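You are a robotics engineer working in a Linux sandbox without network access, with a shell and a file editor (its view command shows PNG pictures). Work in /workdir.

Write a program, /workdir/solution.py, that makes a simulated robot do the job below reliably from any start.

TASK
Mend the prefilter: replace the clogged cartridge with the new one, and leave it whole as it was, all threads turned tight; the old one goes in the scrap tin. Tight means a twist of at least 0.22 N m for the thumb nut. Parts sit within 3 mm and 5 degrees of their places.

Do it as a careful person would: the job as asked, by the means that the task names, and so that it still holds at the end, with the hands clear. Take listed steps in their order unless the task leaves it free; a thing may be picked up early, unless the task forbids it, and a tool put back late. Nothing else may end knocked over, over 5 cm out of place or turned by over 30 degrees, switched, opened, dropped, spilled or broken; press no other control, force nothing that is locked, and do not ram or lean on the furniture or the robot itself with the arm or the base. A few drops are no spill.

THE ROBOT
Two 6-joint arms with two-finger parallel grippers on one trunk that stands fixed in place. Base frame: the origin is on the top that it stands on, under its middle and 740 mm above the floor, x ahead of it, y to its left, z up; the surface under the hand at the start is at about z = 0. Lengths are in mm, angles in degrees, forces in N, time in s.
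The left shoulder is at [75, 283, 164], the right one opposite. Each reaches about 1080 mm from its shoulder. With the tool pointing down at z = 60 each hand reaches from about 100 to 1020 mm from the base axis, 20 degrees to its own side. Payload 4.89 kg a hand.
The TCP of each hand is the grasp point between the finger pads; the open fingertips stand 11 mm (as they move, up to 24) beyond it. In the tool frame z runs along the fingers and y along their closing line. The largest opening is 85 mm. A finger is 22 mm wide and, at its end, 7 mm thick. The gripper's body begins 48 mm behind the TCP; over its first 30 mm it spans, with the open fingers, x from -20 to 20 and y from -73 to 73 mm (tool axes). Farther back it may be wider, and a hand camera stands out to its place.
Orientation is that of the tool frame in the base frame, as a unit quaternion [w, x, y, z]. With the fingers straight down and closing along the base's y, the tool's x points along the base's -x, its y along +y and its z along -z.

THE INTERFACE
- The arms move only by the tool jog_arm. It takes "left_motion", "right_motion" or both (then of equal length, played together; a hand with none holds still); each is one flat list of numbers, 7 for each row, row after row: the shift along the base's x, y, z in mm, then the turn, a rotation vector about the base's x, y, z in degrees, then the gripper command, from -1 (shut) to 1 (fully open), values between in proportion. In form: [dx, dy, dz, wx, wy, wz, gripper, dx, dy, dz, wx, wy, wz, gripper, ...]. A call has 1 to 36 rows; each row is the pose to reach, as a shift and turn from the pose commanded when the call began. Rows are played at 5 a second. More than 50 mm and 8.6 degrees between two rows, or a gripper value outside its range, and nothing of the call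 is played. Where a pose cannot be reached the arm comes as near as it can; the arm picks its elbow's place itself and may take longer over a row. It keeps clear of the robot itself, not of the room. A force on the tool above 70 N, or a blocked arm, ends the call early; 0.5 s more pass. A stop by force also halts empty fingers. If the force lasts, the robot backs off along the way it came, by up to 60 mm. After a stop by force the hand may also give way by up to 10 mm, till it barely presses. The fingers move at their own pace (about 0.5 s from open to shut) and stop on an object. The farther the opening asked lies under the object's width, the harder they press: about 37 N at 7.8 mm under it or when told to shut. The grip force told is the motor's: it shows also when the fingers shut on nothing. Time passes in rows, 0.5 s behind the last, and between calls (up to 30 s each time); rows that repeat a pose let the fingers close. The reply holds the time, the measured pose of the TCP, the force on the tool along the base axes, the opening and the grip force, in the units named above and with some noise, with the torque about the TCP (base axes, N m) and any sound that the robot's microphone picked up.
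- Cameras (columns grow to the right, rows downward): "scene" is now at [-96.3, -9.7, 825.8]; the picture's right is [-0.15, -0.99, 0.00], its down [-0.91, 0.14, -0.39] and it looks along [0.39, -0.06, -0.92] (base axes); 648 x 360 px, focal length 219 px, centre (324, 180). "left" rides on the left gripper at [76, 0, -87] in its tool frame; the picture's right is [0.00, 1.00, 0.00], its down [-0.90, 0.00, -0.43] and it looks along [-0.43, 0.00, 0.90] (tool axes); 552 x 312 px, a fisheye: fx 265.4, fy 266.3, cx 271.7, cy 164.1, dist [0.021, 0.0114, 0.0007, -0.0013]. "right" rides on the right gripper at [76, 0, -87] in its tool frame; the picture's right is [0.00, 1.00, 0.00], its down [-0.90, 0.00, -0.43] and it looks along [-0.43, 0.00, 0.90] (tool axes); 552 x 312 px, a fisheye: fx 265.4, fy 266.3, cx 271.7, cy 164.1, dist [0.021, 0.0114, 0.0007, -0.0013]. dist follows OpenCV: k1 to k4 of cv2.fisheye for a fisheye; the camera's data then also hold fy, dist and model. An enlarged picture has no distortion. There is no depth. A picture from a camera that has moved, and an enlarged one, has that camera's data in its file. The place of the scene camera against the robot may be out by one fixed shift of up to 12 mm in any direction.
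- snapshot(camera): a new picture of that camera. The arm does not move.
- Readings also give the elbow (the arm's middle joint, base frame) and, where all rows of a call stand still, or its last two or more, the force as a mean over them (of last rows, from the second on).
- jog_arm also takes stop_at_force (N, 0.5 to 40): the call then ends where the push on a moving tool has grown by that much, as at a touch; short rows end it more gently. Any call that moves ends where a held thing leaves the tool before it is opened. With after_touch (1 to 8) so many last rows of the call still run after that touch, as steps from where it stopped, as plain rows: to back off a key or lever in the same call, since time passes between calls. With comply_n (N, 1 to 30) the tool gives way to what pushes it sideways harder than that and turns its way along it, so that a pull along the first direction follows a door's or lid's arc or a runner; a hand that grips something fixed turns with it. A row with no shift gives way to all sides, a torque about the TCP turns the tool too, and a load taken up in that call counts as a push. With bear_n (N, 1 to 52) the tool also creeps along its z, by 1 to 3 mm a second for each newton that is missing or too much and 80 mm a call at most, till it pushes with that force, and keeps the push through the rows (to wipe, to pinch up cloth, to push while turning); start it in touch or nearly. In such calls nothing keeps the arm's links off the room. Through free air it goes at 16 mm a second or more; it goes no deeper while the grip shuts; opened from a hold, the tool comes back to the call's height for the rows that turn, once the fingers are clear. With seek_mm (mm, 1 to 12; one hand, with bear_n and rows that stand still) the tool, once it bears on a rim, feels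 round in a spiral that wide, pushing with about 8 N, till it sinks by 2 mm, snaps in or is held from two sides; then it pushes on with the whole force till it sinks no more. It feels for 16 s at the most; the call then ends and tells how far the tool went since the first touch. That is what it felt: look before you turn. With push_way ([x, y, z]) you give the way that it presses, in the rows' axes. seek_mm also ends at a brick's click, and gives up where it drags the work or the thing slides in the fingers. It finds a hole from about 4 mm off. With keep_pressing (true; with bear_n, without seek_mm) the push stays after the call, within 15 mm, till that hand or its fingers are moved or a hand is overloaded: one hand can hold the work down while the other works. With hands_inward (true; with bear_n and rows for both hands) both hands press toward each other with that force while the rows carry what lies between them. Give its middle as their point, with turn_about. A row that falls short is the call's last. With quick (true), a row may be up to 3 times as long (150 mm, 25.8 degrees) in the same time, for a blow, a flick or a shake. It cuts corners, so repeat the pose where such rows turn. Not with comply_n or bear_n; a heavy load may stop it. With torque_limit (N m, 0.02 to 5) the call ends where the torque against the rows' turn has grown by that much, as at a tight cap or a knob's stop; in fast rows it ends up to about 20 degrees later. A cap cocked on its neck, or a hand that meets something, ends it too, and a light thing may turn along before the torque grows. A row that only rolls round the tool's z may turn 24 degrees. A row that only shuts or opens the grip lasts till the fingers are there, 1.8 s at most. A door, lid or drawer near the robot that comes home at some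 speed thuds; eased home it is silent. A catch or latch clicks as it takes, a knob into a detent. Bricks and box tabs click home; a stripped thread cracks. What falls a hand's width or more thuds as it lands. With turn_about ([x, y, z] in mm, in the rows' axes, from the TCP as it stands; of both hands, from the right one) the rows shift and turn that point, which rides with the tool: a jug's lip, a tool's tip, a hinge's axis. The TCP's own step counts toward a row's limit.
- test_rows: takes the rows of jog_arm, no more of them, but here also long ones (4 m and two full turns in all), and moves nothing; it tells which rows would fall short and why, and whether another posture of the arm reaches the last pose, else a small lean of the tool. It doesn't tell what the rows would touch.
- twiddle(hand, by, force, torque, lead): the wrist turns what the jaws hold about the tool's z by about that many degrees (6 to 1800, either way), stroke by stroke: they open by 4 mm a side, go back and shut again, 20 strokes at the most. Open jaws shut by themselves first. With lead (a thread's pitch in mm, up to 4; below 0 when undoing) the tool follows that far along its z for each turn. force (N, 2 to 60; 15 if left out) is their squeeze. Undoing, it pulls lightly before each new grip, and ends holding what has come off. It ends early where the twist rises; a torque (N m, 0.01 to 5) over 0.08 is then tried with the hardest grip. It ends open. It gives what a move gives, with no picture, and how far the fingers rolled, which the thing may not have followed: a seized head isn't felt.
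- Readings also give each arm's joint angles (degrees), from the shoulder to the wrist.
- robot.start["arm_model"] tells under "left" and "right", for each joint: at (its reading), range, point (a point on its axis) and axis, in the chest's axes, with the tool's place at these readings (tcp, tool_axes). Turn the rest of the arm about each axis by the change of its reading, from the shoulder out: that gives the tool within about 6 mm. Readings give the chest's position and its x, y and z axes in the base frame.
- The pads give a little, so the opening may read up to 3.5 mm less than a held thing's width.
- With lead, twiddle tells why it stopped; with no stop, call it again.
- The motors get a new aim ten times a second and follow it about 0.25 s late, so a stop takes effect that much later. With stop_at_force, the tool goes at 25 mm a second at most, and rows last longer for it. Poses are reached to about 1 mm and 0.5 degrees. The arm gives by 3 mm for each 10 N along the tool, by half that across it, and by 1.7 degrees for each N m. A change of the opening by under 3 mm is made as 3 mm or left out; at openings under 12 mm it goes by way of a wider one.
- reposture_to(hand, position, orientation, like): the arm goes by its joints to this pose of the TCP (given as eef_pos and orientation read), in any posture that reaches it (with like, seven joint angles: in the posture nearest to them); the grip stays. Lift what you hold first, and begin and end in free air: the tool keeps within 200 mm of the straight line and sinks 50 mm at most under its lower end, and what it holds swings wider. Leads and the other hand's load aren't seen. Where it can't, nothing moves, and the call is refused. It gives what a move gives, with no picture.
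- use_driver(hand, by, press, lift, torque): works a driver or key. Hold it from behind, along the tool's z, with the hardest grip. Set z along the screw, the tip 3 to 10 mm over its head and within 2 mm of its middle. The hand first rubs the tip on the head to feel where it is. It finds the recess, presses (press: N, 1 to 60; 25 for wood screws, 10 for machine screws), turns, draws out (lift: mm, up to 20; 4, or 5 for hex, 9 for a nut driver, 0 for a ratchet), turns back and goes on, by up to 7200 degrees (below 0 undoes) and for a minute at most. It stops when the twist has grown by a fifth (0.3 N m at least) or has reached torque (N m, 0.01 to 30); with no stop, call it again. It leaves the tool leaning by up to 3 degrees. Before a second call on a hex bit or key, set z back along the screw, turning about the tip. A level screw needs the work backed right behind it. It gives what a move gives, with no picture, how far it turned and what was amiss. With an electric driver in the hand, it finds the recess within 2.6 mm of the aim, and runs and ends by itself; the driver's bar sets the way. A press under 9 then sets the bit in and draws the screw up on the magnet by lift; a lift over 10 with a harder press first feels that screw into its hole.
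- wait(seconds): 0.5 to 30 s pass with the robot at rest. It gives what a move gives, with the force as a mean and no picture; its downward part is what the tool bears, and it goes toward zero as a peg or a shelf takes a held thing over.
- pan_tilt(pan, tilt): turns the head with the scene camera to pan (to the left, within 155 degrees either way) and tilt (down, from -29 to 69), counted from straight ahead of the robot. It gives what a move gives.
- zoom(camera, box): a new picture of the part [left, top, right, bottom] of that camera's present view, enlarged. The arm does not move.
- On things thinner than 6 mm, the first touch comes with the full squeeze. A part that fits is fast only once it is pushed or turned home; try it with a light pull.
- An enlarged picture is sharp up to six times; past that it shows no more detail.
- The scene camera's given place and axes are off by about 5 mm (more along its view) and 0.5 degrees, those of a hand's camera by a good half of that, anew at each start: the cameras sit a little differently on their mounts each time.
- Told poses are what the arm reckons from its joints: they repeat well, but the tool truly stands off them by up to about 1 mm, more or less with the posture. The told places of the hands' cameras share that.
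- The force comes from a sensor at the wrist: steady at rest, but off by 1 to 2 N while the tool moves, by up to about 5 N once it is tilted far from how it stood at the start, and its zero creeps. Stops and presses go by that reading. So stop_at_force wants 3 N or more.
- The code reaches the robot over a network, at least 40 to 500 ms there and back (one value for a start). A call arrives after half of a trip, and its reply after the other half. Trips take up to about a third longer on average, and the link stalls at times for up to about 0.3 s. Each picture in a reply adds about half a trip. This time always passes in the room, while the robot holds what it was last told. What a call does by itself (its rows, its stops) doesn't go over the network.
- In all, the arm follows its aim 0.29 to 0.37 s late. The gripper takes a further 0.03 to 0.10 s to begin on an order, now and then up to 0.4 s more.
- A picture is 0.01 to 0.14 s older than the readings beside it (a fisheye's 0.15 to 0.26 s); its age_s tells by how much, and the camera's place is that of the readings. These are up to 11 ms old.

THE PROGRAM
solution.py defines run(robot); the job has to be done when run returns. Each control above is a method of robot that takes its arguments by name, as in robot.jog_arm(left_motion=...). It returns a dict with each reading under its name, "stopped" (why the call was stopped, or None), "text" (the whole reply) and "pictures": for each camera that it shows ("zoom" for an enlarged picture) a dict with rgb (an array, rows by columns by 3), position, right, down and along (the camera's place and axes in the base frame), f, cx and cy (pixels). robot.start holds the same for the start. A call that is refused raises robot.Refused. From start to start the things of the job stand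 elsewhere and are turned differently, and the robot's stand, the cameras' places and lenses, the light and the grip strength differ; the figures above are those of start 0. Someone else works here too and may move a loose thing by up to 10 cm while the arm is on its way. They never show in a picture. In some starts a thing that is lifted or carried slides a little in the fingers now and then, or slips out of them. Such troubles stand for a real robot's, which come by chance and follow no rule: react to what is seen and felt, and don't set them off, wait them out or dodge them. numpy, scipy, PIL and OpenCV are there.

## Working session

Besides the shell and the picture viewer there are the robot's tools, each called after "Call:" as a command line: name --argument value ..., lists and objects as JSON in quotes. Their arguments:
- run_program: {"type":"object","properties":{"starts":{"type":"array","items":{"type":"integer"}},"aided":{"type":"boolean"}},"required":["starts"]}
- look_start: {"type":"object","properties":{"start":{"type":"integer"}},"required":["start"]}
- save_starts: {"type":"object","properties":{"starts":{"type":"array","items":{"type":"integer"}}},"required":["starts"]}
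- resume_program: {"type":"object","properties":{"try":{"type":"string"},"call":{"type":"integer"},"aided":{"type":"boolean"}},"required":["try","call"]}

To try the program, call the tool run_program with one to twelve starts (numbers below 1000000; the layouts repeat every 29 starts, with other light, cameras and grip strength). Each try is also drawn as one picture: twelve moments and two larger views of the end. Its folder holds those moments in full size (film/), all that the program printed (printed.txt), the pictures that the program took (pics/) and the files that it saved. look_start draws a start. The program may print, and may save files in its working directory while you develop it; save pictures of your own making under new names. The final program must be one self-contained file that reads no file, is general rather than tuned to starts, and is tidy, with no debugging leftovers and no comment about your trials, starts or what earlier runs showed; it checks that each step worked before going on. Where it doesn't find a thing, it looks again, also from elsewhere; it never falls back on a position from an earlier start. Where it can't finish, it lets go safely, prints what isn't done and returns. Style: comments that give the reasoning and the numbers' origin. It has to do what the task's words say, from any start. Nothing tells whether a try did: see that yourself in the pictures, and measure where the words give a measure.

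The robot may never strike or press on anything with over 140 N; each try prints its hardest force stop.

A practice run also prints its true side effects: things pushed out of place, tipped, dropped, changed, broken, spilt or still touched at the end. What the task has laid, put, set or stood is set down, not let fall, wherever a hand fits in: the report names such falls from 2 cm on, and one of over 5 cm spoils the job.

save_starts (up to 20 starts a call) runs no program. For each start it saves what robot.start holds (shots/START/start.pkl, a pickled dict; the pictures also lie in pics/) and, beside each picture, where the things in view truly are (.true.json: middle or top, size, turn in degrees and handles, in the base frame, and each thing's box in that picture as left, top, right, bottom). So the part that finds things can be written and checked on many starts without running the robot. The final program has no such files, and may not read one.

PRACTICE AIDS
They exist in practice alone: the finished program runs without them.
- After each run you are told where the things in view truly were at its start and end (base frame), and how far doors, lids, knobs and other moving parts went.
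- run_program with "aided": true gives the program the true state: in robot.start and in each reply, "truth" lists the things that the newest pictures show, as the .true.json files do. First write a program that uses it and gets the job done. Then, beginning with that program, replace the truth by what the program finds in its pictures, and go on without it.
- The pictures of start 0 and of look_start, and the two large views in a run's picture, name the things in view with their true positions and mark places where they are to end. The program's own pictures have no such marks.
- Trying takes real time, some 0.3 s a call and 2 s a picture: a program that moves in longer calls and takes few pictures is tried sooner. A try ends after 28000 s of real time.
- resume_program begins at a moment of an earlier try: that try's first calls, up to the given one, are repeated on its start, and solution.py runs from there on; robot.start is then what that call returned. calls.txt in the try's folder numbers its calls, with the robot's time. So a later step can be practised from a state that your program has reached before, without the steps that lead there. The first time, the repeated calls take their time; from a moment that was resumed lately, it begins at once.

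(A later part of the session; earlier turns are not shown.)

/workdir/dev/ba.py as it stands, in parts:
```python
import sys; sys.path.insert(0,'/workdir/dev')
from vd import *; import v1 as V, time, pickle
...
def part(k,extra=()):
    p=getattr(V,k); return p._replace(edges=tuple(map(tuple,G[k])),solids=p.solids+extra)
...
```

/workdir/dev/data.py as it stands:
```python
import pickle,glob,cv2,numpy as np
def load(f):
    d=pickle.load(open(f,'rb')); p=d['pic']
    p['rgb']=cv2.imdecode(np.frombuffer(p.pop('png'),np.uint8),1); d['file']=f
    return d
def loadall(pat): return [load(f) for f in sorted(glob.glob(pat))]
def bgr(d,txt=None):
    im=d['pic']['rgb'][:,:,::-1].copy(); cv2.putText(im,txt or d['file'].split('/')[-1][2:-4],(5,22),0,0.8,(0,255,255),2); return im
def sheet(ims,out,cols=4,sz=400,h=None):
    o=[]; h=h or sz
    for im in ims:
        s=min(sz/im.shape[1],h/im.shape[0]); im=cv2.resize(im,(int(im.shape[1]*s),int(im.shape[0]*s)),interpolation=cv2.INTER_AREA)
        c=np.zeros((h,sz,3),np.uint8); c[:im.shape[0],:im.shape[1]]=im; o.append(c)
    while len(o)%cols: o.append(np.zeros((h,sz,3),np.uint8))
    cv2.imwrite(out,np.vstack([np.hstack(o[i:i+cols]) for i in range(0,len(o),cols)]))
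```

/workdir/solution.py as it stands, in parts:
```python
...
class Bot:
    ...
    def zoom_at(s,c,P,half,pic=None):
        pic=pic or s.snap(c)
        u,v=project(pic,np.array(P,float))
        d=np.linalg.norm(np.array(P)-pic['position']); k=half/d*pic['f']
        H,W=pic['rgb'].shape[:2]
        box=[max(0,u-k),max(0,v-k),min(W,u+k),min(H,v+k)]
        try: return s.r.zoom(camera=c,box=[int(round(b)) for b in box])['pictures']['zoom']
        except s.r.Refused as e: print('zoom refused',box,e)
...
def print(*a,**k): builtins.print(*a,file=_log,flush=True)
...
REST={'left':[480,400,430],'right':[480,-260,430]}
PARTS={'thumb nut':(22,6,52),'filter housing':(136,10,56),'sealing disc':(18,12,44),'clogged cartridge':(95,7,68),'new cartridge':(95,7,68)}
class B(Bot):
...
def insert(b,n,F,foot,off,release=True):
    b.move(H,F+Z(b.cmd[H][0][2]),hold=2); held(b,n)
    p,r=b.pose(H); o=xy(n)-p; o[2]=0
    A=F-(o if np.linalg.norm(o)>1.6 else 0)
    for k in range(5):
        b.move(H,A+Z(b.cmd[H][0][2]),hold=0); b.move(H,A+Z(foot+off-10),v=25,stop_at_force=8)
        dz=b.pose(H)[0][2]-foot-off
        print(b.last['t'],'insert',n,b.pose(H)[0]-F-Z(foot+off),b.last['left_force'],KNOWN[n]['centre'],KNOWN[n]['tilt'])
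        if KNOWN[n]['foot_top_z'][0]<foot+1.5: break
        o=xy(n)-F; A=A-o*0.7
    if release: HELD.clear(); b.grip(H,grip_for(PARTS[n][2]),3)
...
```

```bash
cd /workdir && cat > src/a_head.py <<'E'
"""Mend the rainwater prefilter.

The filter is a stack on a threaded rod that stands in a base screwed to the
bench: cartridge, sealing disc, housing, thumb nut.  The program takes the
stack apart, stands the parts on free bench, puts the clogged cartridge in the
scrap tin, builds the stack up again round the new one and tightens the nut.

The head camera finds things roughly.  Each hand camera is calibrated on the
filter itself and then measures every part before it is gripped, while it is
held and after it is put down.  Whatever is let go is first felt to stand.

Lengths are in mm, angles in degrees, forces in N and twists in N m, in the
base frame unless a comment says otherwise.
"""
from collections import namedtuple

import cv2
import numpy as np
from scipy.optimize import least_squares
from scipy.spatial.transform import Rotation

# ---------------------------------------------------------------- the things

# Every part is round about its own z, with z = 0 at its foot.  The sizes are
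# the parts' own, as measured in close-up pictures.
#   face    inner radius, outer radius and height of a ring of plain colour
#   solids  cylinders (radius, bottom, top) that can hide an edge
#   edges   (radius, height, which half shows, depth of the nut's six lobes)
#   seat    height of the foot over the bench when the part is fitted
#   lift    height of the TCP over the part's top in the grip: the fingertips
#           reach 22 past the TCP and must stop short of the next shoulder
#   width   what the jaws read when they hold it
Part = namedtuple('Part', 'name colour height face solids edges seat lift width')

NUT = Part('thumb nut', 'red', 22, (0, 15, 21), ((16, 11, 21),),
           ((17.45, 20.9, 'far', 1.25), (17.7, 13.8, 'near', 1.25)), 162, 6, 37.6)
HOUSING = Part('housing', 'blue', 136, (19, 31, 121), ((33, 0, 121), (18, 121, 135)),
               ((33, 118, 'near', 0), (32.9, 121.1, 'far', 0), (17.2, 136, 'all', 0),
                (4.55, 136, 'all', 0)), 26, 10, 36.1)
DISC = Part('sealing disc', 'black', 18, (7, 23, 3), ((25, 0, 3), (11, 3, 17)),
            ((24.9, -0.3, 'near', 0), (25, 2.8, 'far', 0), (10.2, 17.8, 'all', 0),
             (4.55, 17.8, 'all', 0)), 121, 12, 22.0)
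OLD = Part('clogged cartridge', 'brown', 95, (13, 22, 95), ((24, 0, 95),),
           ((23.2, 95, 'all', 0), (9.5, 93, 'all', 0), (24, 95, 'flanks', 0)), 26, 7, 47.9)
NEW = OLD._replace(name='new cartridge', colour='white')
# The whole filter as it shows from above: the nut's head over the housing's cap.
FILTER = Part('prefilter', 'red', 184, (0, 15, 183), ((18, 147, 184),),
              ((17.45, 182.9, 'far', 1.25), (17.7, 175.8, 'near', 1.25),
               (33, 144, 'near', 0), (32.9, 147.1, 'far', 0)), 0, 0, 0)

ROD_TOP = 174
PITCH = 1.0                              # the rod is M6
TIN_RIM, TIN_FLOOR = 35, 4               # heights
TIN_SIZE = np.array([146, 116])          # between the middles of its walls

# Colours against the grey bench, which cancels the light's and the camera's
# cast: log(red / green), log(blue / green), log brightness, and how far each
# strays between light and shade.
COLOURS = {'red': ((0.68, -0.04, -0.16), (0.25, 0.2, 1.0)),
           'blue': ((-0.2, 0.31, -0.3), (0.13, 0.15, 0.8)),
           'brown': ((0.3, -0.23, -0.47), (0.12, 0.12, 0.8)),
           'black': ((0.0, 0.04, -0.65), (0.1, 0.1, 0.4)),
           'white': ((0.03, -0.04, 0.3), (0.1, 0.1, 0.6))}

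UP = np.array([0.0, 0.0, 1.0])


class Mishap(Exception):
    """A step went wrong in a way that a fresh look and another go may mend."""


def turn(degrees):
    """The matrix of a rotation vector."""
    return Rotation.from_rotvec(degrees, degrees=True).as_matrix()


def at_height(point, z):
    return np.array([point[0], point[1], z], float)


def apart(a, b):
    """The distance of two points as seen from above."""
    return float(np.hypot(a[0] - b[0], a[1] - b[1]))


def tilt_of(axes):
    return float(np.degrees(np.arccos(np.clip(axes[2, 2], -1, 1))))

E
cat > src/b_vision.py <<'E'

# -------------------------------------------------------------------- seeing

CELL = 1.5      # grid of the plan views: about a pixel of an unenlarged picture

# foot and axes: the part's pose.  quality: the share of its edges that were
# found where the pose puts them.  error: see View.
Sighting = namedtuple('Sighting', 'foot axes quality error')


class View:
    """A picture and its camera.

    hand is (TCP, tool axes, opening) if the camera rides on a gripper.  error
    is then the shift and the turn, in tool axes, of the true camera against
    the told one.
    """

    def __init__(self, picture, hand=None, error=np.zeros(6)):
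        self.picture, self.hand, self.error = picture, hand, error
        # Logarithms make an edge equally strong in light and in shade; the 12
        # keeps the grain of black areas from looking like edges.
        self.log = cv2.GaussianBlur(np.log(picture['rgb'].astype(np.float32) + 12), (0, 0), 0.8)

    def camera(self, extra=0):
        eye = np.array(self.picture['position'], float)
        axes = np.array([self.picture[key] for key in ('right', 'down', 'along')], float)
        if self.hand is None:
            return eye, axes
        tool, error = self.hand[1], self.error + extra
        return eye + tool @ error[:3], axes @ turn(tool @ error[3:]).T

    def project(self, points, extra=0):
        eye, axes = self.camera(extra)
        lens = self.picture
        x, y, z = np.moveaxis((points - eye) @ axes.T, -1, 0)
        if lens.get('model') == 'fisheye':
            radius = np.hypot(x, y) + 1e-9
            angle = np.arctan2(radius, z)
            scale = angle * np.polyval([*lens['dist'][::-1], 1], angle ** 2) / radius
        else:
            scale = 1 / np.maximum(z, 1e-3)
        return np.stack([lens['f'] * x * scale + lens['cx'],
                         lens.get('fy', lens['f']) * y * scale + lens['cy']], -1)

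    def sees(self, points, extra=0):
        """Which points lie in the picture and not behind a finger."""
        pixels = self.project(points, extra)
        rows, columns = self.log.shape[:2]
        seen = (pixels > 3).all(-1) & (pixels < (columns - 4, rows - 4)).all(-1)
        if self.hand is None:
            return seen
        # The fingers fill |x| < 13, z < 24 of the tool frame outside the opening.
        tcp, tool, opening = self.hand
        eye = (self.camera(extra)[0] - tcp) @ tool
        x, y, z = np.moveaxis((points - tcp) @ tool - eye, -1, 0)
        x, z = np.minimum(x, -1e-6), np.maximum(z, 1e-6)
        enter = (13 - eye[0]) / x
        leave = np.minimum(np.minimum((-13 - eye[0]) / x, (24 - eye[2]) / z), 1)
        return seen & ~((enter < leave) & (np.abs(eye[1] + leave * y) > opening / 2 - 1.5))

    def tint(self):
        """The picture in the terms of COLOURS.  Most of its middle shows bench."""
        rows, columns = self.log.shape[:2]
        middle = self.log[rows // 8:rows * 5 // 8, columns // 5:columns * 4 // 5]
        red, green, blue = np.moveaxis(self.log - np.median(middle, axis=(0, 1)), -1, 0)
        bright = (red + green + blue) / 3
        bleached = 1 + 1.5 * np.maximum(bright - 0.1, 0)    # sunlight washes colours out
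        return np.dstack([(red - green) * bleached, (blue - green) * bleached, bright])

    def likeness(self, colour):
        mean, spread = COLOURS[colour]
        return np.exp(-0.5 * (((self.tint() - mean) / spread) ** 2).sum(2)).astype(np.float32)

    def plan(self, image, cells, z):
        """An image of this view redrawn as a map of the plane at height z."""
        return sample(image, self.project(cells + z * UP))

    def grain(self, cells, z):
        """Edge directions in that map, as doubled angles so that the sign drops out."""
        flat = self.plan(self.log, cells, z)
        slope = (cv2.Sobel(flat, -1, 1, 0) + 1j * cv2.Sobel(flat, -1, 0, 1)) / 8
        square = (slope ** 2).sum(2)
        field = cv2.blur(np.dstack([square.real, square.imag, (abs(slope) ** 2).sum(2)]), (3, 3))
        # A step of 4 % a cell is well over the grain and counts half.
        return field[..., :2] / (field[..., 2:] + 0.04 ** 2) * self.sees(cells + z * UP)[..., None]


def sample(image, pixels):
    pixels = pixels.astype(np.float32)
    return cv2.remap(image, pixels[..., 0], pixels[..., 1], cv2.INTER_LINEAR,
                     borderMode=cv2.BORDER_REPLICATE)


def grid(centre, reach):
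    steps = np.arange(-round(reach / CELL), round(reach / CELL) + 1) * CELL
    x, y = np.meshgrid(centre[0] + steps, centre[1] + steps)
    return np.dstack([x, y, 0 * x])


def correlate(image, kernel):
    return cv2.filter2D(image, -1, kernel, borderType=cv2.BORDER_CONSTANT)


def ring_mean(image, inner, outer):
    radius = np.linalg.norm(grid((0, 0), outer), axis=2)
    kernel = ((radius >= inner) & (radius <= outer)).astype(np.float32)
    return correlate(image, kernel / kernel.sum())


def rim_score(grain, points, normals):
    """For each cell, how much of this outline, centred there, runs along edges."""
    half = int(np.abs(points).max() / CELL) + 2
    kernel = np.zeros((2 * half + 1, 2 * half + 1, 2), np.float32)
    columns, rows = (np.round(points / CELL).astype(int) + half).T
    np.add.at(kernel, (rows, columns), np.c_[np.cos(2 * normals), np.sin(2 * normals)])
    return sum(correlate(grain[..., k], kernel[..., k]) for k in (0, 1)) / len(points)


def box_score(grain, size, yaw, corner):
    """rim_score of a rectangle, leaving out its corners."""
    run = np.linspace(-1, 1, 30)
    length, width = np.asarray(size) / 2
    sides = [np.c_[run * (length - corner), np.full(30, s * width)] for s in (1, -1)]
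    ends = [np.c_[np.full(30, s * length), run * (width - corner)] for s in (1, -1)]
    points = np.concatenate(sides + ends) @ turn(yaw * UP)[:2, :2].T
    return rim_score(grain, points, np.radians(np.repeat([90, 90, 0, 0], 30) + yaw))


def guesses(view, part, centre, reach):
    """The likeliest feet of a standing part round centre, at centre's height."""
    cells, z = grid(centre, reach + 40), centre[2]
    inner, outer, height = part.face
    colour = ring_mean(view.plan(view.likeness(part.colour), cells, z + height), inner, outer)
    angles = np.radians(np.arange(0, 360, 3))
    circle = np.c_[np.cos(angles), np.sin(angles)]
    rims = [rim_score(view.grain(cells, z + height), radius * circle, angles)
            for radius, height, side, _ in part.edges if side in ('all', 'far') and radius > 8]
    score = colour * np.prod(np.clip(rims, 0, 1), axis=0) ** (1 / len(rims))
    if part is FILTER:
        score *= np.sqrt(ring_mean(view.plan(view.likeness('blue'), cells, 147), 19, 31).clip(0))
    found = []
    for _ in range(3):
        best = np.unravel_index(score.argmax(), score.shape)
        if score[best] < 0.12:          # bare bench stays under this
            break
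        found.append(cells[best] + z * UP)
        score[np.linalg.norm(cells - cells[best], axis=2) < 30] = 0
    return found


def find_tin(view, centre, reach):
    """The tin's middle, its yaw and the share of its rim that was seen."""
    cells = grid(centre, reach + 100)
    grain = view.grain(cells, TIN_RIM)
    best = None, 0, -1
    for yaw in range(0, 180, 4):
        score = box_score(grain, TIN_SIZE, yaw, corner=12)
        if score.max() > best[2]:
            best = cells[np.unravel_index(score.argmax(), score.shape)], yaw, float(score.max())
    return best


def outline(part, eye):
    """Points of the part's edges that show from eye, and their directions (part's frame)."""
    points, ways = [], []
    for radius, height, side, lobe in part.edges:
        if side == 'flanks':
            spread = np.arccos(min(1, radius / max(np.hypot(*eye[:2]), 1)))
            angles = np.repeat(np.arctan2(eye[1], eye[0]) + np.array([spread, -spread]), 20)
            heights = np.tile(np.linspace(4, height - 4, 20), 2)
            edge = np.c_[radius * np.cos(angles), radius * np.sin(angles), heights]
            way, shows = np.tile(UP, (40, 1)), np.full(40, spread > 0.5)
        else:
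            angles = np.radians(np.arange(0, 360, 5 if radius > 8 else 10))
            radii = radius + lobe * np.cos(6 * angles)
            edge = np.c_[radii * np.cos(angles), radii * np.sin(angles), np.full(len(radii), height)]
            way = np.roll(edge, -1, 0) - np.roll(edge, 1, 0)
            way /= np.linalg.norm(way, axis=1, keepdims=True)
            ray = eye - edge
            facing = np.cross(ray, way)[:, 2] / np.linalg.norm(ray, axis=1)
            shows = {'all': facing > -2, 'near': facing > 0.05, 'far': facing < -0.05}[side]
            for solid, bottom, top in part.solids:
                if solid < radius - 3 and top > height:
                    for z in np.linspace(max(bottom, height), top, 5):
                        crossing = edge + ray * (z - height) / ray[:, 2:]
                        shows &= np.hypot(crossing[:, 0], crossing[:, 1]) > solid + 1
        points.append(edge[shows])
        ways.append(way[shows])
    return np.concatenate(points), np.concatenate(ways)


def match(view, part, foot, axes, extra, window):
    """Seek the picture's edge within about window of each point of the outline.

    Returns the points (part's frame), the pixels found, the edge normals in mm
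    per pixel and a weight for each; None if next to nothing is in view.
    """
    eye = view.camera(extra)[0]
    local, ways = outline(part, (eye - foot) @ axes)
    seen = view.sees(foot + local @ axes.T, extra)
    if seen.sum() < max(20, len(seen) / 3):
        return None
    local, ways = local[seen], ways[seen]
    pixels = view.project(foot + local @ axes.T, extra)
    along = view.project(foot + (local + 0.1 * ways) @ axes.T, extra) - pixels
    normals = along[:, ::-1] * (1, -1) / (np.linalg.norm(along, axis=1, keepdims=True) + 1e-9)
    mm_per_pixel = np.linalg.norm(foot + part.height * axes[:, 2] - eye) / view.picture['f']
    span = max(window / mm_per_pixel, 2)
    steps = np.arange(-np.ceil(span) - 1, np.ceil(span) + 1.1, 0.5)
    profile = sample(view.log, pixels[:, None] + steps[:, None] * normals[:, None])
    slope = np.linalg.norm(profile[:, 2:] - profile[:, :-2], axis=2)
    before, here, after, steps = slope[:, :-2], slope[:, 1:-1], slope[:, 2:], steps[2:-2]
    merit = ((here >= after) & (here > before)) * np.sqrt(here) * np.exp(-(steps / span) ** 2)
    best = np.arange(len(local)), merit.argmax(1)
    before, here, after = before[best], here[best], after[best]
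    # The top of the parabola through three slopes, half a pixel apart.
    offset = steps[best[1]] + 0.25 * (before - after) / np.minimum(before - 2 * here + after, -1e-6)
    weights = (merit[best] > 0) * here ** 2 / (here ** 2 + 0.04 ** 2)
    return local, pixels + offset[:, None] * normals, normals * mm_per_pixel, weights


def fit(views, part, foot, axes, rise=0, tilt=0, calibrate=False):
    """Move the part's model from this pose till its outline lies on the pictures' edges.

    It slides and spins freely; rise and tilt tell how far it may be expected to
    be off in height and plumb.  With calibrate the camera's error is fitted too,
    from the 3 mm and 0.3 degrees that the hand cameras are said to be off by.
    """
    lobed = part.edges[0][3] > 0
    slack = np.r_[5, 5, rise, tilt, tilt, 30 * lobed, np.repeat([3.5, 0.35], 3) * calibrate]
    free, state = slack > 0, np.zeros(12)

    def pose():
        # It tilts about its top, where most of the edges are.
        now = axes @ turn(state[3:6])
        return foot + state[:3] + part.height * (axes[:, 2] - now[:, 2]), now

    def misses():
        origin, now = pose()
        return np.concatenate([
            ((view.project(origin + local @ now.T, state[6:]) - pixels) * normals).sum(1)
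            for view, (local, pixels, normals, _) in matched])

    def cost(values):
        state[free] = values
        miss = misses() / (window / 5)
        # Cauchy's loss: stray edges, of shadows or print, count for little.
        return np.r_[np.sign(miss) * np.sqrt(weights * np.log1p(miss ** 2)), values / slack[free]]

    for window in (4, 3, 2, 1.5, 1, 1):
        matched = [(view, match(view, part, *pose(), state[6:], window)) for view in views]
        if any(found is None for _, found in matched):
            return Sighting(foot, axes, 0.0, views[0].error)
        weights = np.concatenate([found[3] for _, found in matched])
        state[free] = least_squares(cost, state[free], x_scale=slack[free], max_nfev=12).x
    quality = np.mean((weights > 0.4) & (np.abs(misses()) < 0.45))
    return Sighting(*pose(), float(quality), views[0].error + state[6:])


def measure(view, part, foot, rise=2, tilt=0):
    """The pose of a part that stands within some 15 mm of foot, or None."""
    starts = [foot] + guesses(view, part._replace(colour=None), foot, 15)[:1] if False else [foot]
    spins = (0, 20, 40) if part.edges[0][3] else (0,)
    best = max((fit([view], part, start, turn(spin * UP), rise, tilt)
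                for start in starts for spin in spins), key=lambda sighting: sighting.quality)
    return best
E
cat > dev/mk.sh <<'E'
#!/bin/sh
# mk.sh [extra dev files...]  -> solution.py
cd /workdir; cat src/[a-z]_*.py "$@" > solution.py; cat src/[a-z]_*.py > dev/S.py
E
chmod +x dev/mk.sh; cp solution.py dev/baseline_solution.py; cat src/[ab]_*.py > dev/S.py
cat > dev/vd.py <<'E'
import sys; sys.path.insert(0,'/workdir/dev')
from data import *
from scipy.spatial.transform import Rotation
import S as V
np.set_printoptions(precision=2,suppress=True,linewidth=200)
NAMES={'thumb nut':V.NUT,'filter housing':V.HOUSING,'sealing disc':V.DISC,'clogged cartridge':V.OLD,'new cartridge':V.NEW}
def mkview(d,err=np.zeros(6)):
    if 'scene' in d['tag']: return V.View(d['pic'])
    w,x,y,z=d['quat']; return V.View(d['pic'],(np.array(d['pos']),Rotation.from_quat([x,y,z,w]).as_matrix(),d['w']),err)
def foot(d,n):
    t=d['truth'][n]; return np.array([*t['centre'][:2],t['foot_top_z'][0]])
def draw(view,part,s,txt='',window=1):
    im=cv2.resize(view.picture['rgb'][:,:,::-1],None,fx=2,fy=2,interpolation=cv2.INTER_CUBIC)
    ex=s.error-view.error; m=V.match(view,part,s.foot,s.axes,ex,window)
    if m:
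        uv=view.project(s.foot+m[0]@s.axes.T,ex)
        e=((uv-m[1])*m[2]).sum(1)
        for p,w,ee in zip(uv,m[3],e): cv2.circle(im,tuple(int(round((c*2+.5)*8)) for c in p),20,(0,255,0) if w>.4 and abs(ee)<.45 else (0,255,255) if w>.4 else (255,0,255),-1,cv2.LINE_AA,3)
    cv2.putText(im,txt,(5,35),0,1.1,(0,255,255),2); return im
E
cat > /tmp/t5.py <<'E'
import sys; sys.path.insert(0,'/workdir/dev')
from vd import *; import time
st={}; CAL={}
def add(k,v): st.setdefault(k,[]).append(v)
for r in sorted(glob.glob('runs/019_*')):
    D=loadall(r+'/d_*.pkl')
    for h in('right','left'):
        ds=[d for d in D if d['hand']==h and d['tag']=='calib']
        if not ds: continue
        vs=[mkview(d) for d in ds]; F=foot(ds[0],'thumb nut'); F[2]=0; t=time.time()
        one=[V.measure(v,V.FILTER,F,rise=4) for v in vs]
        A=np.vstack([np.hstack([np.eye(3)[:,:2],-v.hand[1]]) for v in vs]); x=np.linalg.lstsq(A,np.concatenate([s.foot for s in one]),rcond=None)[0]
        for v in vs: v.error=np.r_[x[2:],0,0,0]
        s=V.fit(vs,V.FILTER,np.r_[x[:2],0],one[0].axes,rise=.6,calibrate=True)
        print(r[-8:],h,[round(o.quality,2) for o in one],s.foot-F,s.error,round(s.quality,2),round(time.time()-t,1))
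        ref=None
        for d in D:
            t=d['tag'].split(' ',1)
            if d['hand']!=h or t[0] not in('near','gripped','held','seated'): continue
            p=NAMES[t[1]]; v=mkview(d,s.error); P=foot(d,t[1])
            o=V.measure(v,p,P+(1.5,-1,0),rise=3,tilt=5)
            top=o.foot+o.axes[:,2]*p.height; tl=np.degrees(o.axes[:2,2])
            if t[0]!='held': add((t[0],p.name),[*(top-P-(0,0,p.height)-(s.foot-F)),*tl,o.quality])
            loc=np.r_[(top-v.hand[0])@v.hand[1],np.degrees(o.axes[:,2]@v.hand[1])[:2]]
            if t[0]=='gripped': ref=(p,loc)
            if t[0]=='held' and ref and ref[0] is p:
                add(('held',p.name),[*(loc-ref[1]),o.quality])
                if np.abs(loc-ref[1]).max()>1.5: print('   ',d['file'],loc,ref[1],d['truth'][t[1]]['tilt'])
            if t[0]=='near':
                for sh in((30,5,0),(-10,-25,0),(8,6,0)):
                    o=V.measure(v,p,P+sh,rise=3,tilt=0)
                    if V.apart(o.foot,P)>3: add(('false',p.name),[o.quality]*6)
for k,s in sorted(st.items()): s=np.array(s); print(k,len(s),'mean',s.mean(0)[:5],'sd',s.std(0)[:5],'q',np.percentile(s[:,5],[0,50,100]))
E
time python3 /tmp/t5.py
```

```text
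_start14 right [0.99, 1.0, 0.99, 1.0, 1.0, 0.99] [ 0.02 -0.46  0.05] [-1.14  1.32  0.5   0.25  0.11 -0.04] 1.0 0.7
_start14 left [0.98, 1.0, 1.0, 0.99, 0.98] [ 2.62 -1.11  0.14] [-6.    0.33  6.34  0.42  0.06 -0.06] 0.99 0.7
    runs/019_start14/d_019_held_filter_housing.pkl [-3.12 -0.89 10.84  0.37 -0.67] [-1.13 -0.98  8.25  4.64 -1.33] 0
    runs/019_start14/d_047_held_thumb_nut.pkl [-0.32 -1.2   6.86  1.17 -1.  ] [-2.7  -1.15  6.66  1.55 -1.2 ] 0
_start19 right [1.0, 1.0, 0.99, 1.0, 0.99, 1.0] [ 1.24  0.08 -0.11] [-1.65  1.59 -5.1   0.02 -0.22  0.25] 1.0 0.7
_start19 left [1.0, 0.99, 1.0, 1.0, 1.0] [-0.11  1.48 -0.08] [ 1.77  0.73 -0.43 -0.3   0.31 -0.12] 1.0 0.6
    runs/019_start19/d_047_held_thumb_nut.pkl [-2.09 -0.44  6.91  1.38  0.12] [-0.4   1.18  6.56  2.12  0.08] 0
9_start2 right [1.0, 1.0, 0.99, 0.98, 0.99, 0.98] [-0.55 -0.71 -0.09] [ 1.06  1.02 -0.65  0.02  0.1   0.09] 0.99 0.7
9_start2 left [1.0, 0.99, 1.0, 0.99, 0.99] [-0.25 -1.32  0.02] [ 0.56  0.26 -7.12  0.04 -0.17 -0.15] 0.99 0.6
    runs/019_start2/d_019_held_filter_housing.pkl [-1.26 -1.25 10.48 -0.08 -0.59] [ 0.65 -1.23  6.94  2.58  4.86] 0
    runs/019_start2/d_047_held_thumb_nut.pkl [ 1.28  0.21  7.16  1.24 -0.23] [-0.14 -1.34  7.17  1.83 -0.2 ] 0
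_start28 right [1.0, 1.0, 0.97, 1.0, 0.98, 0.99] [-0.43  0.43 -0.01] [ 0.74 -0.58 -4.38  0.06 -0.17 -0.04] 1.0 0.7
_start28 left [0.99, 0.99, 1.0, 0.99, 0.99] [-1.36  0.84  0.11] [-2.14 -1.19  6.26  0.08 -0.11 -0.19] 0.99 0.6
    runs/019_start28/d_019_held_filter_housing.pkl [1.56 1.67 8.79 6.1  0.2 ] [ 1.    1.15  9.61 -0.46  0.11] 0
    runs/019_start28/d_022_held_sealing_disc.pkl [ 0.58  1.15 12.83  0.06  0.08] [3.13 1.32 9.54 3.65 0.17] 0
    runs/019_start28/d_042_held_filter_housing.pkl [ 0.56  1.32 10.52  4.38  3.52] [-0.06  1.37 11.12  0.17  0.29] 0
    runs/019_start28/d_047_held_thumb_nut.pkl [-1.99  1.32  6.53  1.15 -0.07] [ 0.38  1.3   6.58  1.53 -0.02] 0
_start40 right [0.98, 1.0, 0.99, 1.0, 0.98, 1.0] [ 0.18  0.28 -0.33] [ 1.74 -0.68 -4.16 -0.11  0.05  0.13] 0.99 0.6
_start40 left [1.0, 0.51, 0.58, 1.0, 1.0] [-1.07  1.64 -0.05] [ 1.95  3.68 -1.84 -0.23 -0.11 -0.16] 0.99 0.7
    runs/019_start40/d_019_held_filter_housing.pkl [ 0.43  1.36 11.05  0.26 -0.25] [3.16 1.79 7.41 5.83 0.22] 0
    runs/019_start40/d_022_held_sealing_disc.pkl [ 0.34  1.4  12.95  0.28 -0.24] [2.85 1.65 8.75 4.26 0.37] 0
    runs/019_start40/d_037_held_sealing_disc.pkl [ 1.06  1.8  11.68  3.29  0.57] [ 0.4   1.27 12.28  0.06 -0.2 ] 0
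    runs/019_start40/d_042_held_filter_housing.pkl [1.63 1.75 9.88 5.6  1.29] [ 0.52  1.45 10.99 -0.04 -0.28] 0
    runs/019_start40/d_047_held_thumb_nut.pkl [-2.13  0.39  6.39  0.37 -0.48] [ 0.23  1.63  6.51  0.95 -0.09] 0
_start41 right [1.0, 0.99, 0.99, 0.99, 1.0, 0.99] [ 0.   -0.06 -0.04] [-2.55 -0.48  3.7  -0.11 -0.29  0.1 ] 1.0 0.7
_start41 left [1.0, 0.98, 1.0, 0.99, 0.99] [0.41 1.38 0.06] [-0.14  4.88  0.58 -0.01 -0.14  0.18] 0.99 0.6
    runs/019_start41/d_042_held_filter_housing.pkl [-0.99  0.89  9.69  1.96 -0.65] [-0.17  1.18  9.54  5.01  3.53] 0
    runs/019_start41/d_047_held_thumb_nut.pkl [ 0.35 -1.35  6.18  0.67 -0.74] [ 0.17  0.91  6.5   1.02 -0.68] 0
_start44 right [1.0, 1.0, 1.0, 1.0, 1.0, 1.0] [ 1.34 -0.12  0.05] [ 1.69  3.7   3.35 -0.1  -0.31  0.  ] 0.99 0.8
_start44 left [1.0, 0.99, 0.99, 1.0, 1.0] [ 1.29  1.05 -0.05] [-2.31  0.43  1.39 -0.16  0.02  0.01] 1.0 0.6
    runs/019_start44/d_047_held_thumb_nut.pkl [-1.27 -1.55  7.13  0.94 -0.18] [-1.94  1.21  6.85  1.54  0.07] 0
_start50 right [1.0, 1.0, 1.0, 1.0, 1.0, 0.99] [ 0.26 -0.38  0.08] [1.23 1.22 0.03 0.1  0.02 0.08] 0.99 0.7
_start50 left [1.0, 0.98, 1.0, 1.0, 1.0] [ 0.39  1.25 -0.04] [ 2.56 -1.04  1.09 -0.19  0.09  0.03] 1.0 0.6
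    runs/019_start50/d_019_held_filter_housing.pkl [-0.87  1.19 11.61 -0.06 -0.12] [-0.14  1.32 10.08 -0.46 -0.09] 0
    runs/019_start50/d_047_held_thumb_nut.pkl [-1.92 -1.36  7.47  1.61 -0.1 ] [-1.4   1.7   7.23  1.75  0.6 ] 0
9_start6 right [0.99, 0.99, 1.0, 0.99, 1.0, 1.0] [0.64 0.12 0.05] [-2.88 -0.94 -5.75  0.36  0.09  0.15] 0.99 0.8
9_start6 left [0.99, 1.0, 1.0, 0.99, 1.0] [0.45 1.27 0.09] [ 0.64 -2.82  1.04  0.01  0.29  0.03] 0.99 0.7
    runs/019_start6/d_047_held_thumb_nut.pkl [-2.09 -0.37  6.91  0.98 -0.2 ] [-1.43  1.46  6.74  1.81 -0.1 ] 0
_start61 right [1.0, 1.0, 0.99, 1.0, 0.99, 1.0] [-0.7   0.26 -0.04] [-0.41  0.65  1.22  0.18  0.11  0.1 ] 1.0 0.7
_start61 left [1.0, 0.49, 0.43, 0.99, 1.0] [-1.4  -0.8  -0.08] [ 4.38  2.96  0.8  -0.06 -0.23  0.11] 0.91 0.8
    runs/019_start61/d_022_held_sealing_disc.pkl [ 0.41 -0.79 12.67  0.33 -0.14] [ 2.75 -0.87  9.6   3.87  0.83] 0
    runs/019_start61/d_037_held_sealing_disc.pkl [ 2.2  -1.5  10.47  8.7  -0.39] [ 0.02 -0.82 12.45  0.4   0.45] 0
    runs/019_start61/d_047_held_thumb_nut.pkl [0.89 1.51 6.92 1.91 0.39] [ 0.66 -0.95  6.92  2.6   0.1 ] 0
_start75 right [1.0, 1.0, 1.0, 0.99, 1.0, 1.0] [-0.26 -0.27 -0.01] [ 1.58  0.02  0.95  0.24 -0.15 -0.13] 1.0 0.7
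_start75 left [1.0, 1.0, 1.0, 0.98, 0.98] [ 0.11 -1.41 -0.01] [-2.45  0.97  4.44 -0.52 -0.17  0.04] 0.99 0.7
    runs/019_start75/d_019_held_filter_housing.pkl [ 0.08 -1.04  9.26  4.95  2.34] [-0.39 -1.13  9.49 -0.26 -0.05] 0
    runs/019_start75/d_022_held_sealing_disc.pkl [-0.47 -1.37 13.1   0.27  0.08] [ 1.88 -1.21  9.3   3.78  0.53] 0
    runs/019_start75/d_037_held_sealing_disc.pkl [-1.54 -1.19 13.31  0.36 -0.08] [ 0.14 -0.95 10.39  3.61  0.19] 0
    runs/019_start75/d_047_held_thumb_nut.pkl [-0.53  0.39  7.31  1.5   0.03] [-0.87 -1.46  6.99  2.6  -0.59] 0
('false', 'clogged cartridge') 33 mean [0.24 0.24 0.24 0.24 0.24] sd [0.06 0.06 0.06 0.06 0.06] q [0.15 0.23 0.45]
('false', 'housing') 66 mean [0.16 0.16 0.16 0.16 0.16] sd [0.05 0.05 0.05 0.05 0.05] q [0.02 0.17 0.28]
('false', 'new cartridge') 32 mean [0.14 0.14 0.14 0.14 0.14] sd [0.07 0.07 0.07 0.07 0.07] q [0.03 0.13 0.25]
('false', 'sealing disc') 66 mean [0.19 0.19 0.19 0.19 0.19] sd [0.1 0.1 0.1 0.1 0.1] q [0.03 0.19 0.4 ]
('false', 'thumb nut') 33 mean [0.28 0.28 0.28 0.28 0.28] sd [0.27 0.27 0.27 0.27 0.27] q [0.05 0.15 0.88]
('gripped', 'clogged cartridge') 11 mean [ 0.34  0.12 -0.27  0.03  0.06] sd [0.12 0.42 0.12 0.11 0.13] q [0.88 0.92 0.96]
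('gripped', 'housing') 22 mean [-0.06  0.1   0.48 -0.73  0.32] sd [0.77 0.39 0.95 1.82 1.31] q [0.68 0.88 0.96]
('gripped', 'new cartridge') 11 mean [ 0.26  0.19 -0.21  0.01 -0.05] sd [0.39 0.34 0.21 0.12 0.13] q [0.78 0.92 0.97]
('gripped', 'sealing disc') 22 mean [ 0.12  0.01  0.39 -1.08  0.06] sd [0.93 0.33 1.35 1.54 0.26] q [0.74 0.92 1.  ]
('gripped', 'thumb nut') 11 mean [ 0.37 -0.04 -0.54 -1.68 -0.27] sd [0.53 0.37 0.27 0.47 0.45] q [0.98 1.   1.  ]
('held', 'clogged cartridge') 11 mean [ 0.09  0.01  0.12  0.05 -0.01] sd [0.15 0.34 0.17 0.1  0.04] q [0.95 0.97 1.  ]
('held', 'housing') 22 mean [-0.33  0.04  0.57  0.46 -0.17] sd [0.93 0.24 1.28 2.89 1.74] q [0.66 0.86 0.92]
('held', 'new cartridge') 11 mean [-0.05  0.   -0.05  0.    0.02] sd [0.16 0.18 0.26 0.07 0.09] q [0.82 0.89 0.94]
('held', 'sealing disc') 22 mean [-0.47 -0.03  0.76 -0.24 -0.12] sd [1.13 0.25 1.57 2.55 0.36] q [0.8  0.98 1.  ]
('held', 'thumb nut') 11 mean [-0.21 -0.63  0.1  -0.58 -0.04] sd [1.43 1.84 0.2  0.25 0.33] q [0.98 1.   1.  ]
('near', 'clogged cartridge') 11 mean [ 0.28  0.01 -0.42  0.   -0.  ] sd [0.14 0.18 0.12 0.11 0.07] q [0.91 0.93 0.93]
('near', 'housing') 22 mean [ 0.    0.07  0.06  0.01 -0.03] sd [0.19 0.22 0.22 0.12 0.09] q [0.89 0.94 0.97]
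('near', 'new cartridge') 11 mean [ 0.26 -0.04 -0.32 -0.03 -0.04] sd [0.3  0.43 0.16 0.1  0.1 ] q [0.89 0.95 0.97]
('near', 'sealing disc') 22 mean [ 0.45  0.01 -0.34 -0.32 -0.04] sd [0.28 0.32 0.16 0.14 0.08] q [0.91 0.95 1.  ]
('near', 'thumb nut') 11 mean [ 1.4   0.18 -1.97 -0.52  0.09] sd [1.98 0.35 1.79 3.26 2.01] q [0.77 0.97 1.  ]
('seated', 'housing') 11 mean [ 0.28  0.01 -0.23 -0.09 -0.05] sd [0.42 0.34 0.14 0.09 0.09] q [0.92 0.95 0.97]
('seated', 'new cartridge') 11 mean [ 0.17 -0.02 -0.33  0.12 -0.03] sd [0.3  0.37 0.19 0.08 0.08] q [0.93 0.94 0.96]
('seated', 'sealing disc') 11 mean [ 0.12 -0.03 -0.52 -0.26 -0.04] sd [0.24 0.19 0.21 0.11 0.08] q [0.91 0.92 0.95]
real	0m46.227s
user	0m45.185s
sys	0m0.340s
```

```bash
cd /workdir && cat > /tmp/t6.py <<'E'
import sys; sys.path.insert(0,'/workdir/dev')
from vd import *; import time
for r in ('runs/019_start44','runs/019_start75'):
    for d in loadall(r+'/d_*.pkl'):
        if 'scene' in d['tag'] or not any(t in d['tag'] for t in('calib','nut','final')): continue
        v=mkview(d); eye,ax=v.camera(); M=v.hand[1]
        yaw=np.degrees(np.arctan2(-M[0,1],M[1,1]))
        print(d['hand'],d['tag'].ljust(18),'yaw %4.0f'%yaw,np.array(d['pos']),(eye-v.hand[0])@M,Rotation.from_matrix(ax@M).as_rotvec(degrees=True),round(d['pic']['f']),d['pic']['age_s'])
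E
python3 /tmp/t6.py
```

```text
right calib wide         yaw    0 [339.8  19.6 329.9] [ 75.63  -0.03 -85.35] [ 19.94  19.95 -88.3 ] 265 0.17
right calib              yaw    0 [339.8  19.6 329.9] [ 75.63  -0.03 -85.35] [ 19.94  19.95 -88.3 ] 1248 0.192
right calib              yaw  -90 [339.9  19.6 329.5] [ 76.44   0.6  -85.08] [ 20.06  20.02 -88.29] 1248 0.181
right calib              yaw  -90 [339.9  20.5 229.7] [ 76.04   0.7  -85.09] [ 20.07  20.01 -88.27] 792 0.17
right calib              yaw    0 [339.9  20.5 229.5] [ 75.63  -0.33 -85.25] [ 19.94  19.99 -88.36] 792 0.186
right calib              yaw   90 [340.   20.5 230. ] [ 76.56  -0.6  -85.32] [ 20.    19.95 -88.33] 793 0.183
right calib              yaw   -0 [340.   20.5 229.6] [ 75.73  -0.38 -85.25] [ 20.02  20.   -88.3 ] 792 0.169
left calib wide         yaw   -0 [340.2  19.8 329.9] [ 74.9   1.2 -87.7] [ 20.    19.98 -88.35] 265 0.181
left calib              yaw   -0 [340.2  19.8 329.9] [ 74.9   1.2 -87.7] [ 20.    19.97 -88.35] 1247 0.183
left calib              yaw -120 [340.1  19.8 329.6] [ 78.14   0.35 -87.68] [ 20.08  19.91 -88.27] 1248 0.187
left calib              yaw -120 [340.3  20.  230.3] [ 77.95   0.23 -87.58] [ 20.11  19.91 -88.27] 798 0.166
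left calib              yaw   -0 [340.3  20.  230.2] [ 75.02   1.02 -87.95] [ 20.01  19.89 -88.31] 793 0.187
left calib              yaw  100 [340.5  20.  229.9] [ 75.22  -1.58 -88.01] [ 19.95  19.92 -88.29] 797 0.163
left held thumb nut     yaw    0 [199.9 -20.  214.5] [ 75.17   1.   -87.75] [ 20.    20.   -88.35] 681 0.172
left far thumb nut      yaw   -0 [200.7 -19.2 214.7] [ 74.95   1.1  -87.7 ] [ 20.08  20.   -88.32] 265 0.161
left near thumb nut     yaw   -0 [200.7 -19.8  67.1] [ 74.98   0.9  -87.85] [ 20.02  19.92 -88.34] 770 0.167
left gripped thumb nut  yaw   -0 [200.4 -19.5  28.2] [ 74.58   1.28 -88.04] [ 19.97  20.   -88.33] 681 0.18
left held thumb nut     yaw  101 [339.7  20.7 207.9] [ 75.2   -1.35 -87.75] [ 19.89  20.   -88.35] 681 0.16
left final              yaw -124 [339.3  19.4 260.6] [ 78.18   0.61 -87.94] [ 19.91  19.96 -88.31] 931 0.188
right calib wide         yaw   -0 [290.   70.3 330.7] [ 76.5   -0.15 -85.8 ] [ 19.93  20.02 -88.4 ] 265 0.192
right calib              yaw   -0 [290.   70.3 330.7] [ 76.5   -0.05 -85.8 ] [ 19.93  20.02 -88.4 ] 1248 0.214
right calib              yaw  -90 [289.9  70.2 330.4] [ 76.2   -0.63 -85.5 ] [ 20.11  19.98 -88.41] 1248 0.214
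right calib              yaw  -90 [290.3  70.1 230.1] [ 76.2   -0.43 -85.7 ] [ 20.09  19.98 -88.44] 797 0.192
right calib              yaw   -0 [290.2  70.1 229.9] [ 76.6  -0.1 -85.8] [ 19.91  20.07 -88.45] 793 0.189
right calib              yaw   90 [290.   70.1 230.6] [ 76.5    0.24 -85.7 ] [ 19.9   20.03 -88.47] 798 0.199
right calib              yaw   -0 [289.9  70.2 230.3] [ 76.6  -0.1 -85.7] [ 19.95  20.05 -88.47] 798 0.209
left calib wide         yaw   -0 [290.5  70.  329.9] [ 76.4  -1.  -87.2] [ 19.9   20.08 -88.43] 265 0.18
left calib              yaw   -0 [290.5  70.  329.9] [ 76.4  -1.1 -87.2] [ 19.9   20.07 -88.43] 1247 0.159
left calib              yaw -120 [290.5  69.9 330. ] [ 75.41   0.27 -87.53] [ 19.93  20.03 -88.44] 1248 0.168
left calib              yaw -120 [289.8  69.7 229.7] [ 75.3    0.81 -87.73] [ 19.93  20.04 -88.52] 793 0.156
left calib              yaw   -0 [289.7  69.7 229.5] [ 76.4   -1.18 -87.7 ] [ 19.98  20.04 -88.44] 792 0.166
left calib              yaw  100 [289.7  69.7 229.7] [ 77.42   0.22 -87.7 ] [ 19.98  19.99 -88.47] 792 0.176
left held thumb nut     yaw   -0 [249.5 206.8 215. ] [ 76.43  -0.85 -87.55] [ 19.94  20.03 -88.44] 681 0.177
left far thumb nut      yaw   -0 [249.3 207.1 215.1] [ 76.6  -1.3 -87.4] [ 19.96  19.99 -88.42] 265 0.156
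left near thumb nut     yaw    0 [248.5 207.7  66.9] [ 76.43  -1.17 -87.55] [ 20.01  20.12 -88.51] 770 0.183
left gripped thumb nut  yaw    0 [248.7 207.5  28.2] [ 76.83  -1.17 -87.64] [ 20.02  20.09 -88.51] 681 0.18
left held thumb nut     yaw  102 [289.9  70.1 208.1] [ 77.11   0.61 -87.41] [ 19.91  20.03 -88.48] 681 0.166
left final              yaw -136 [289.8  69.9 260. ] [ 75.54   1.16 -87.55] [ 19.95  19.98 -88.56] 932 0.179
```

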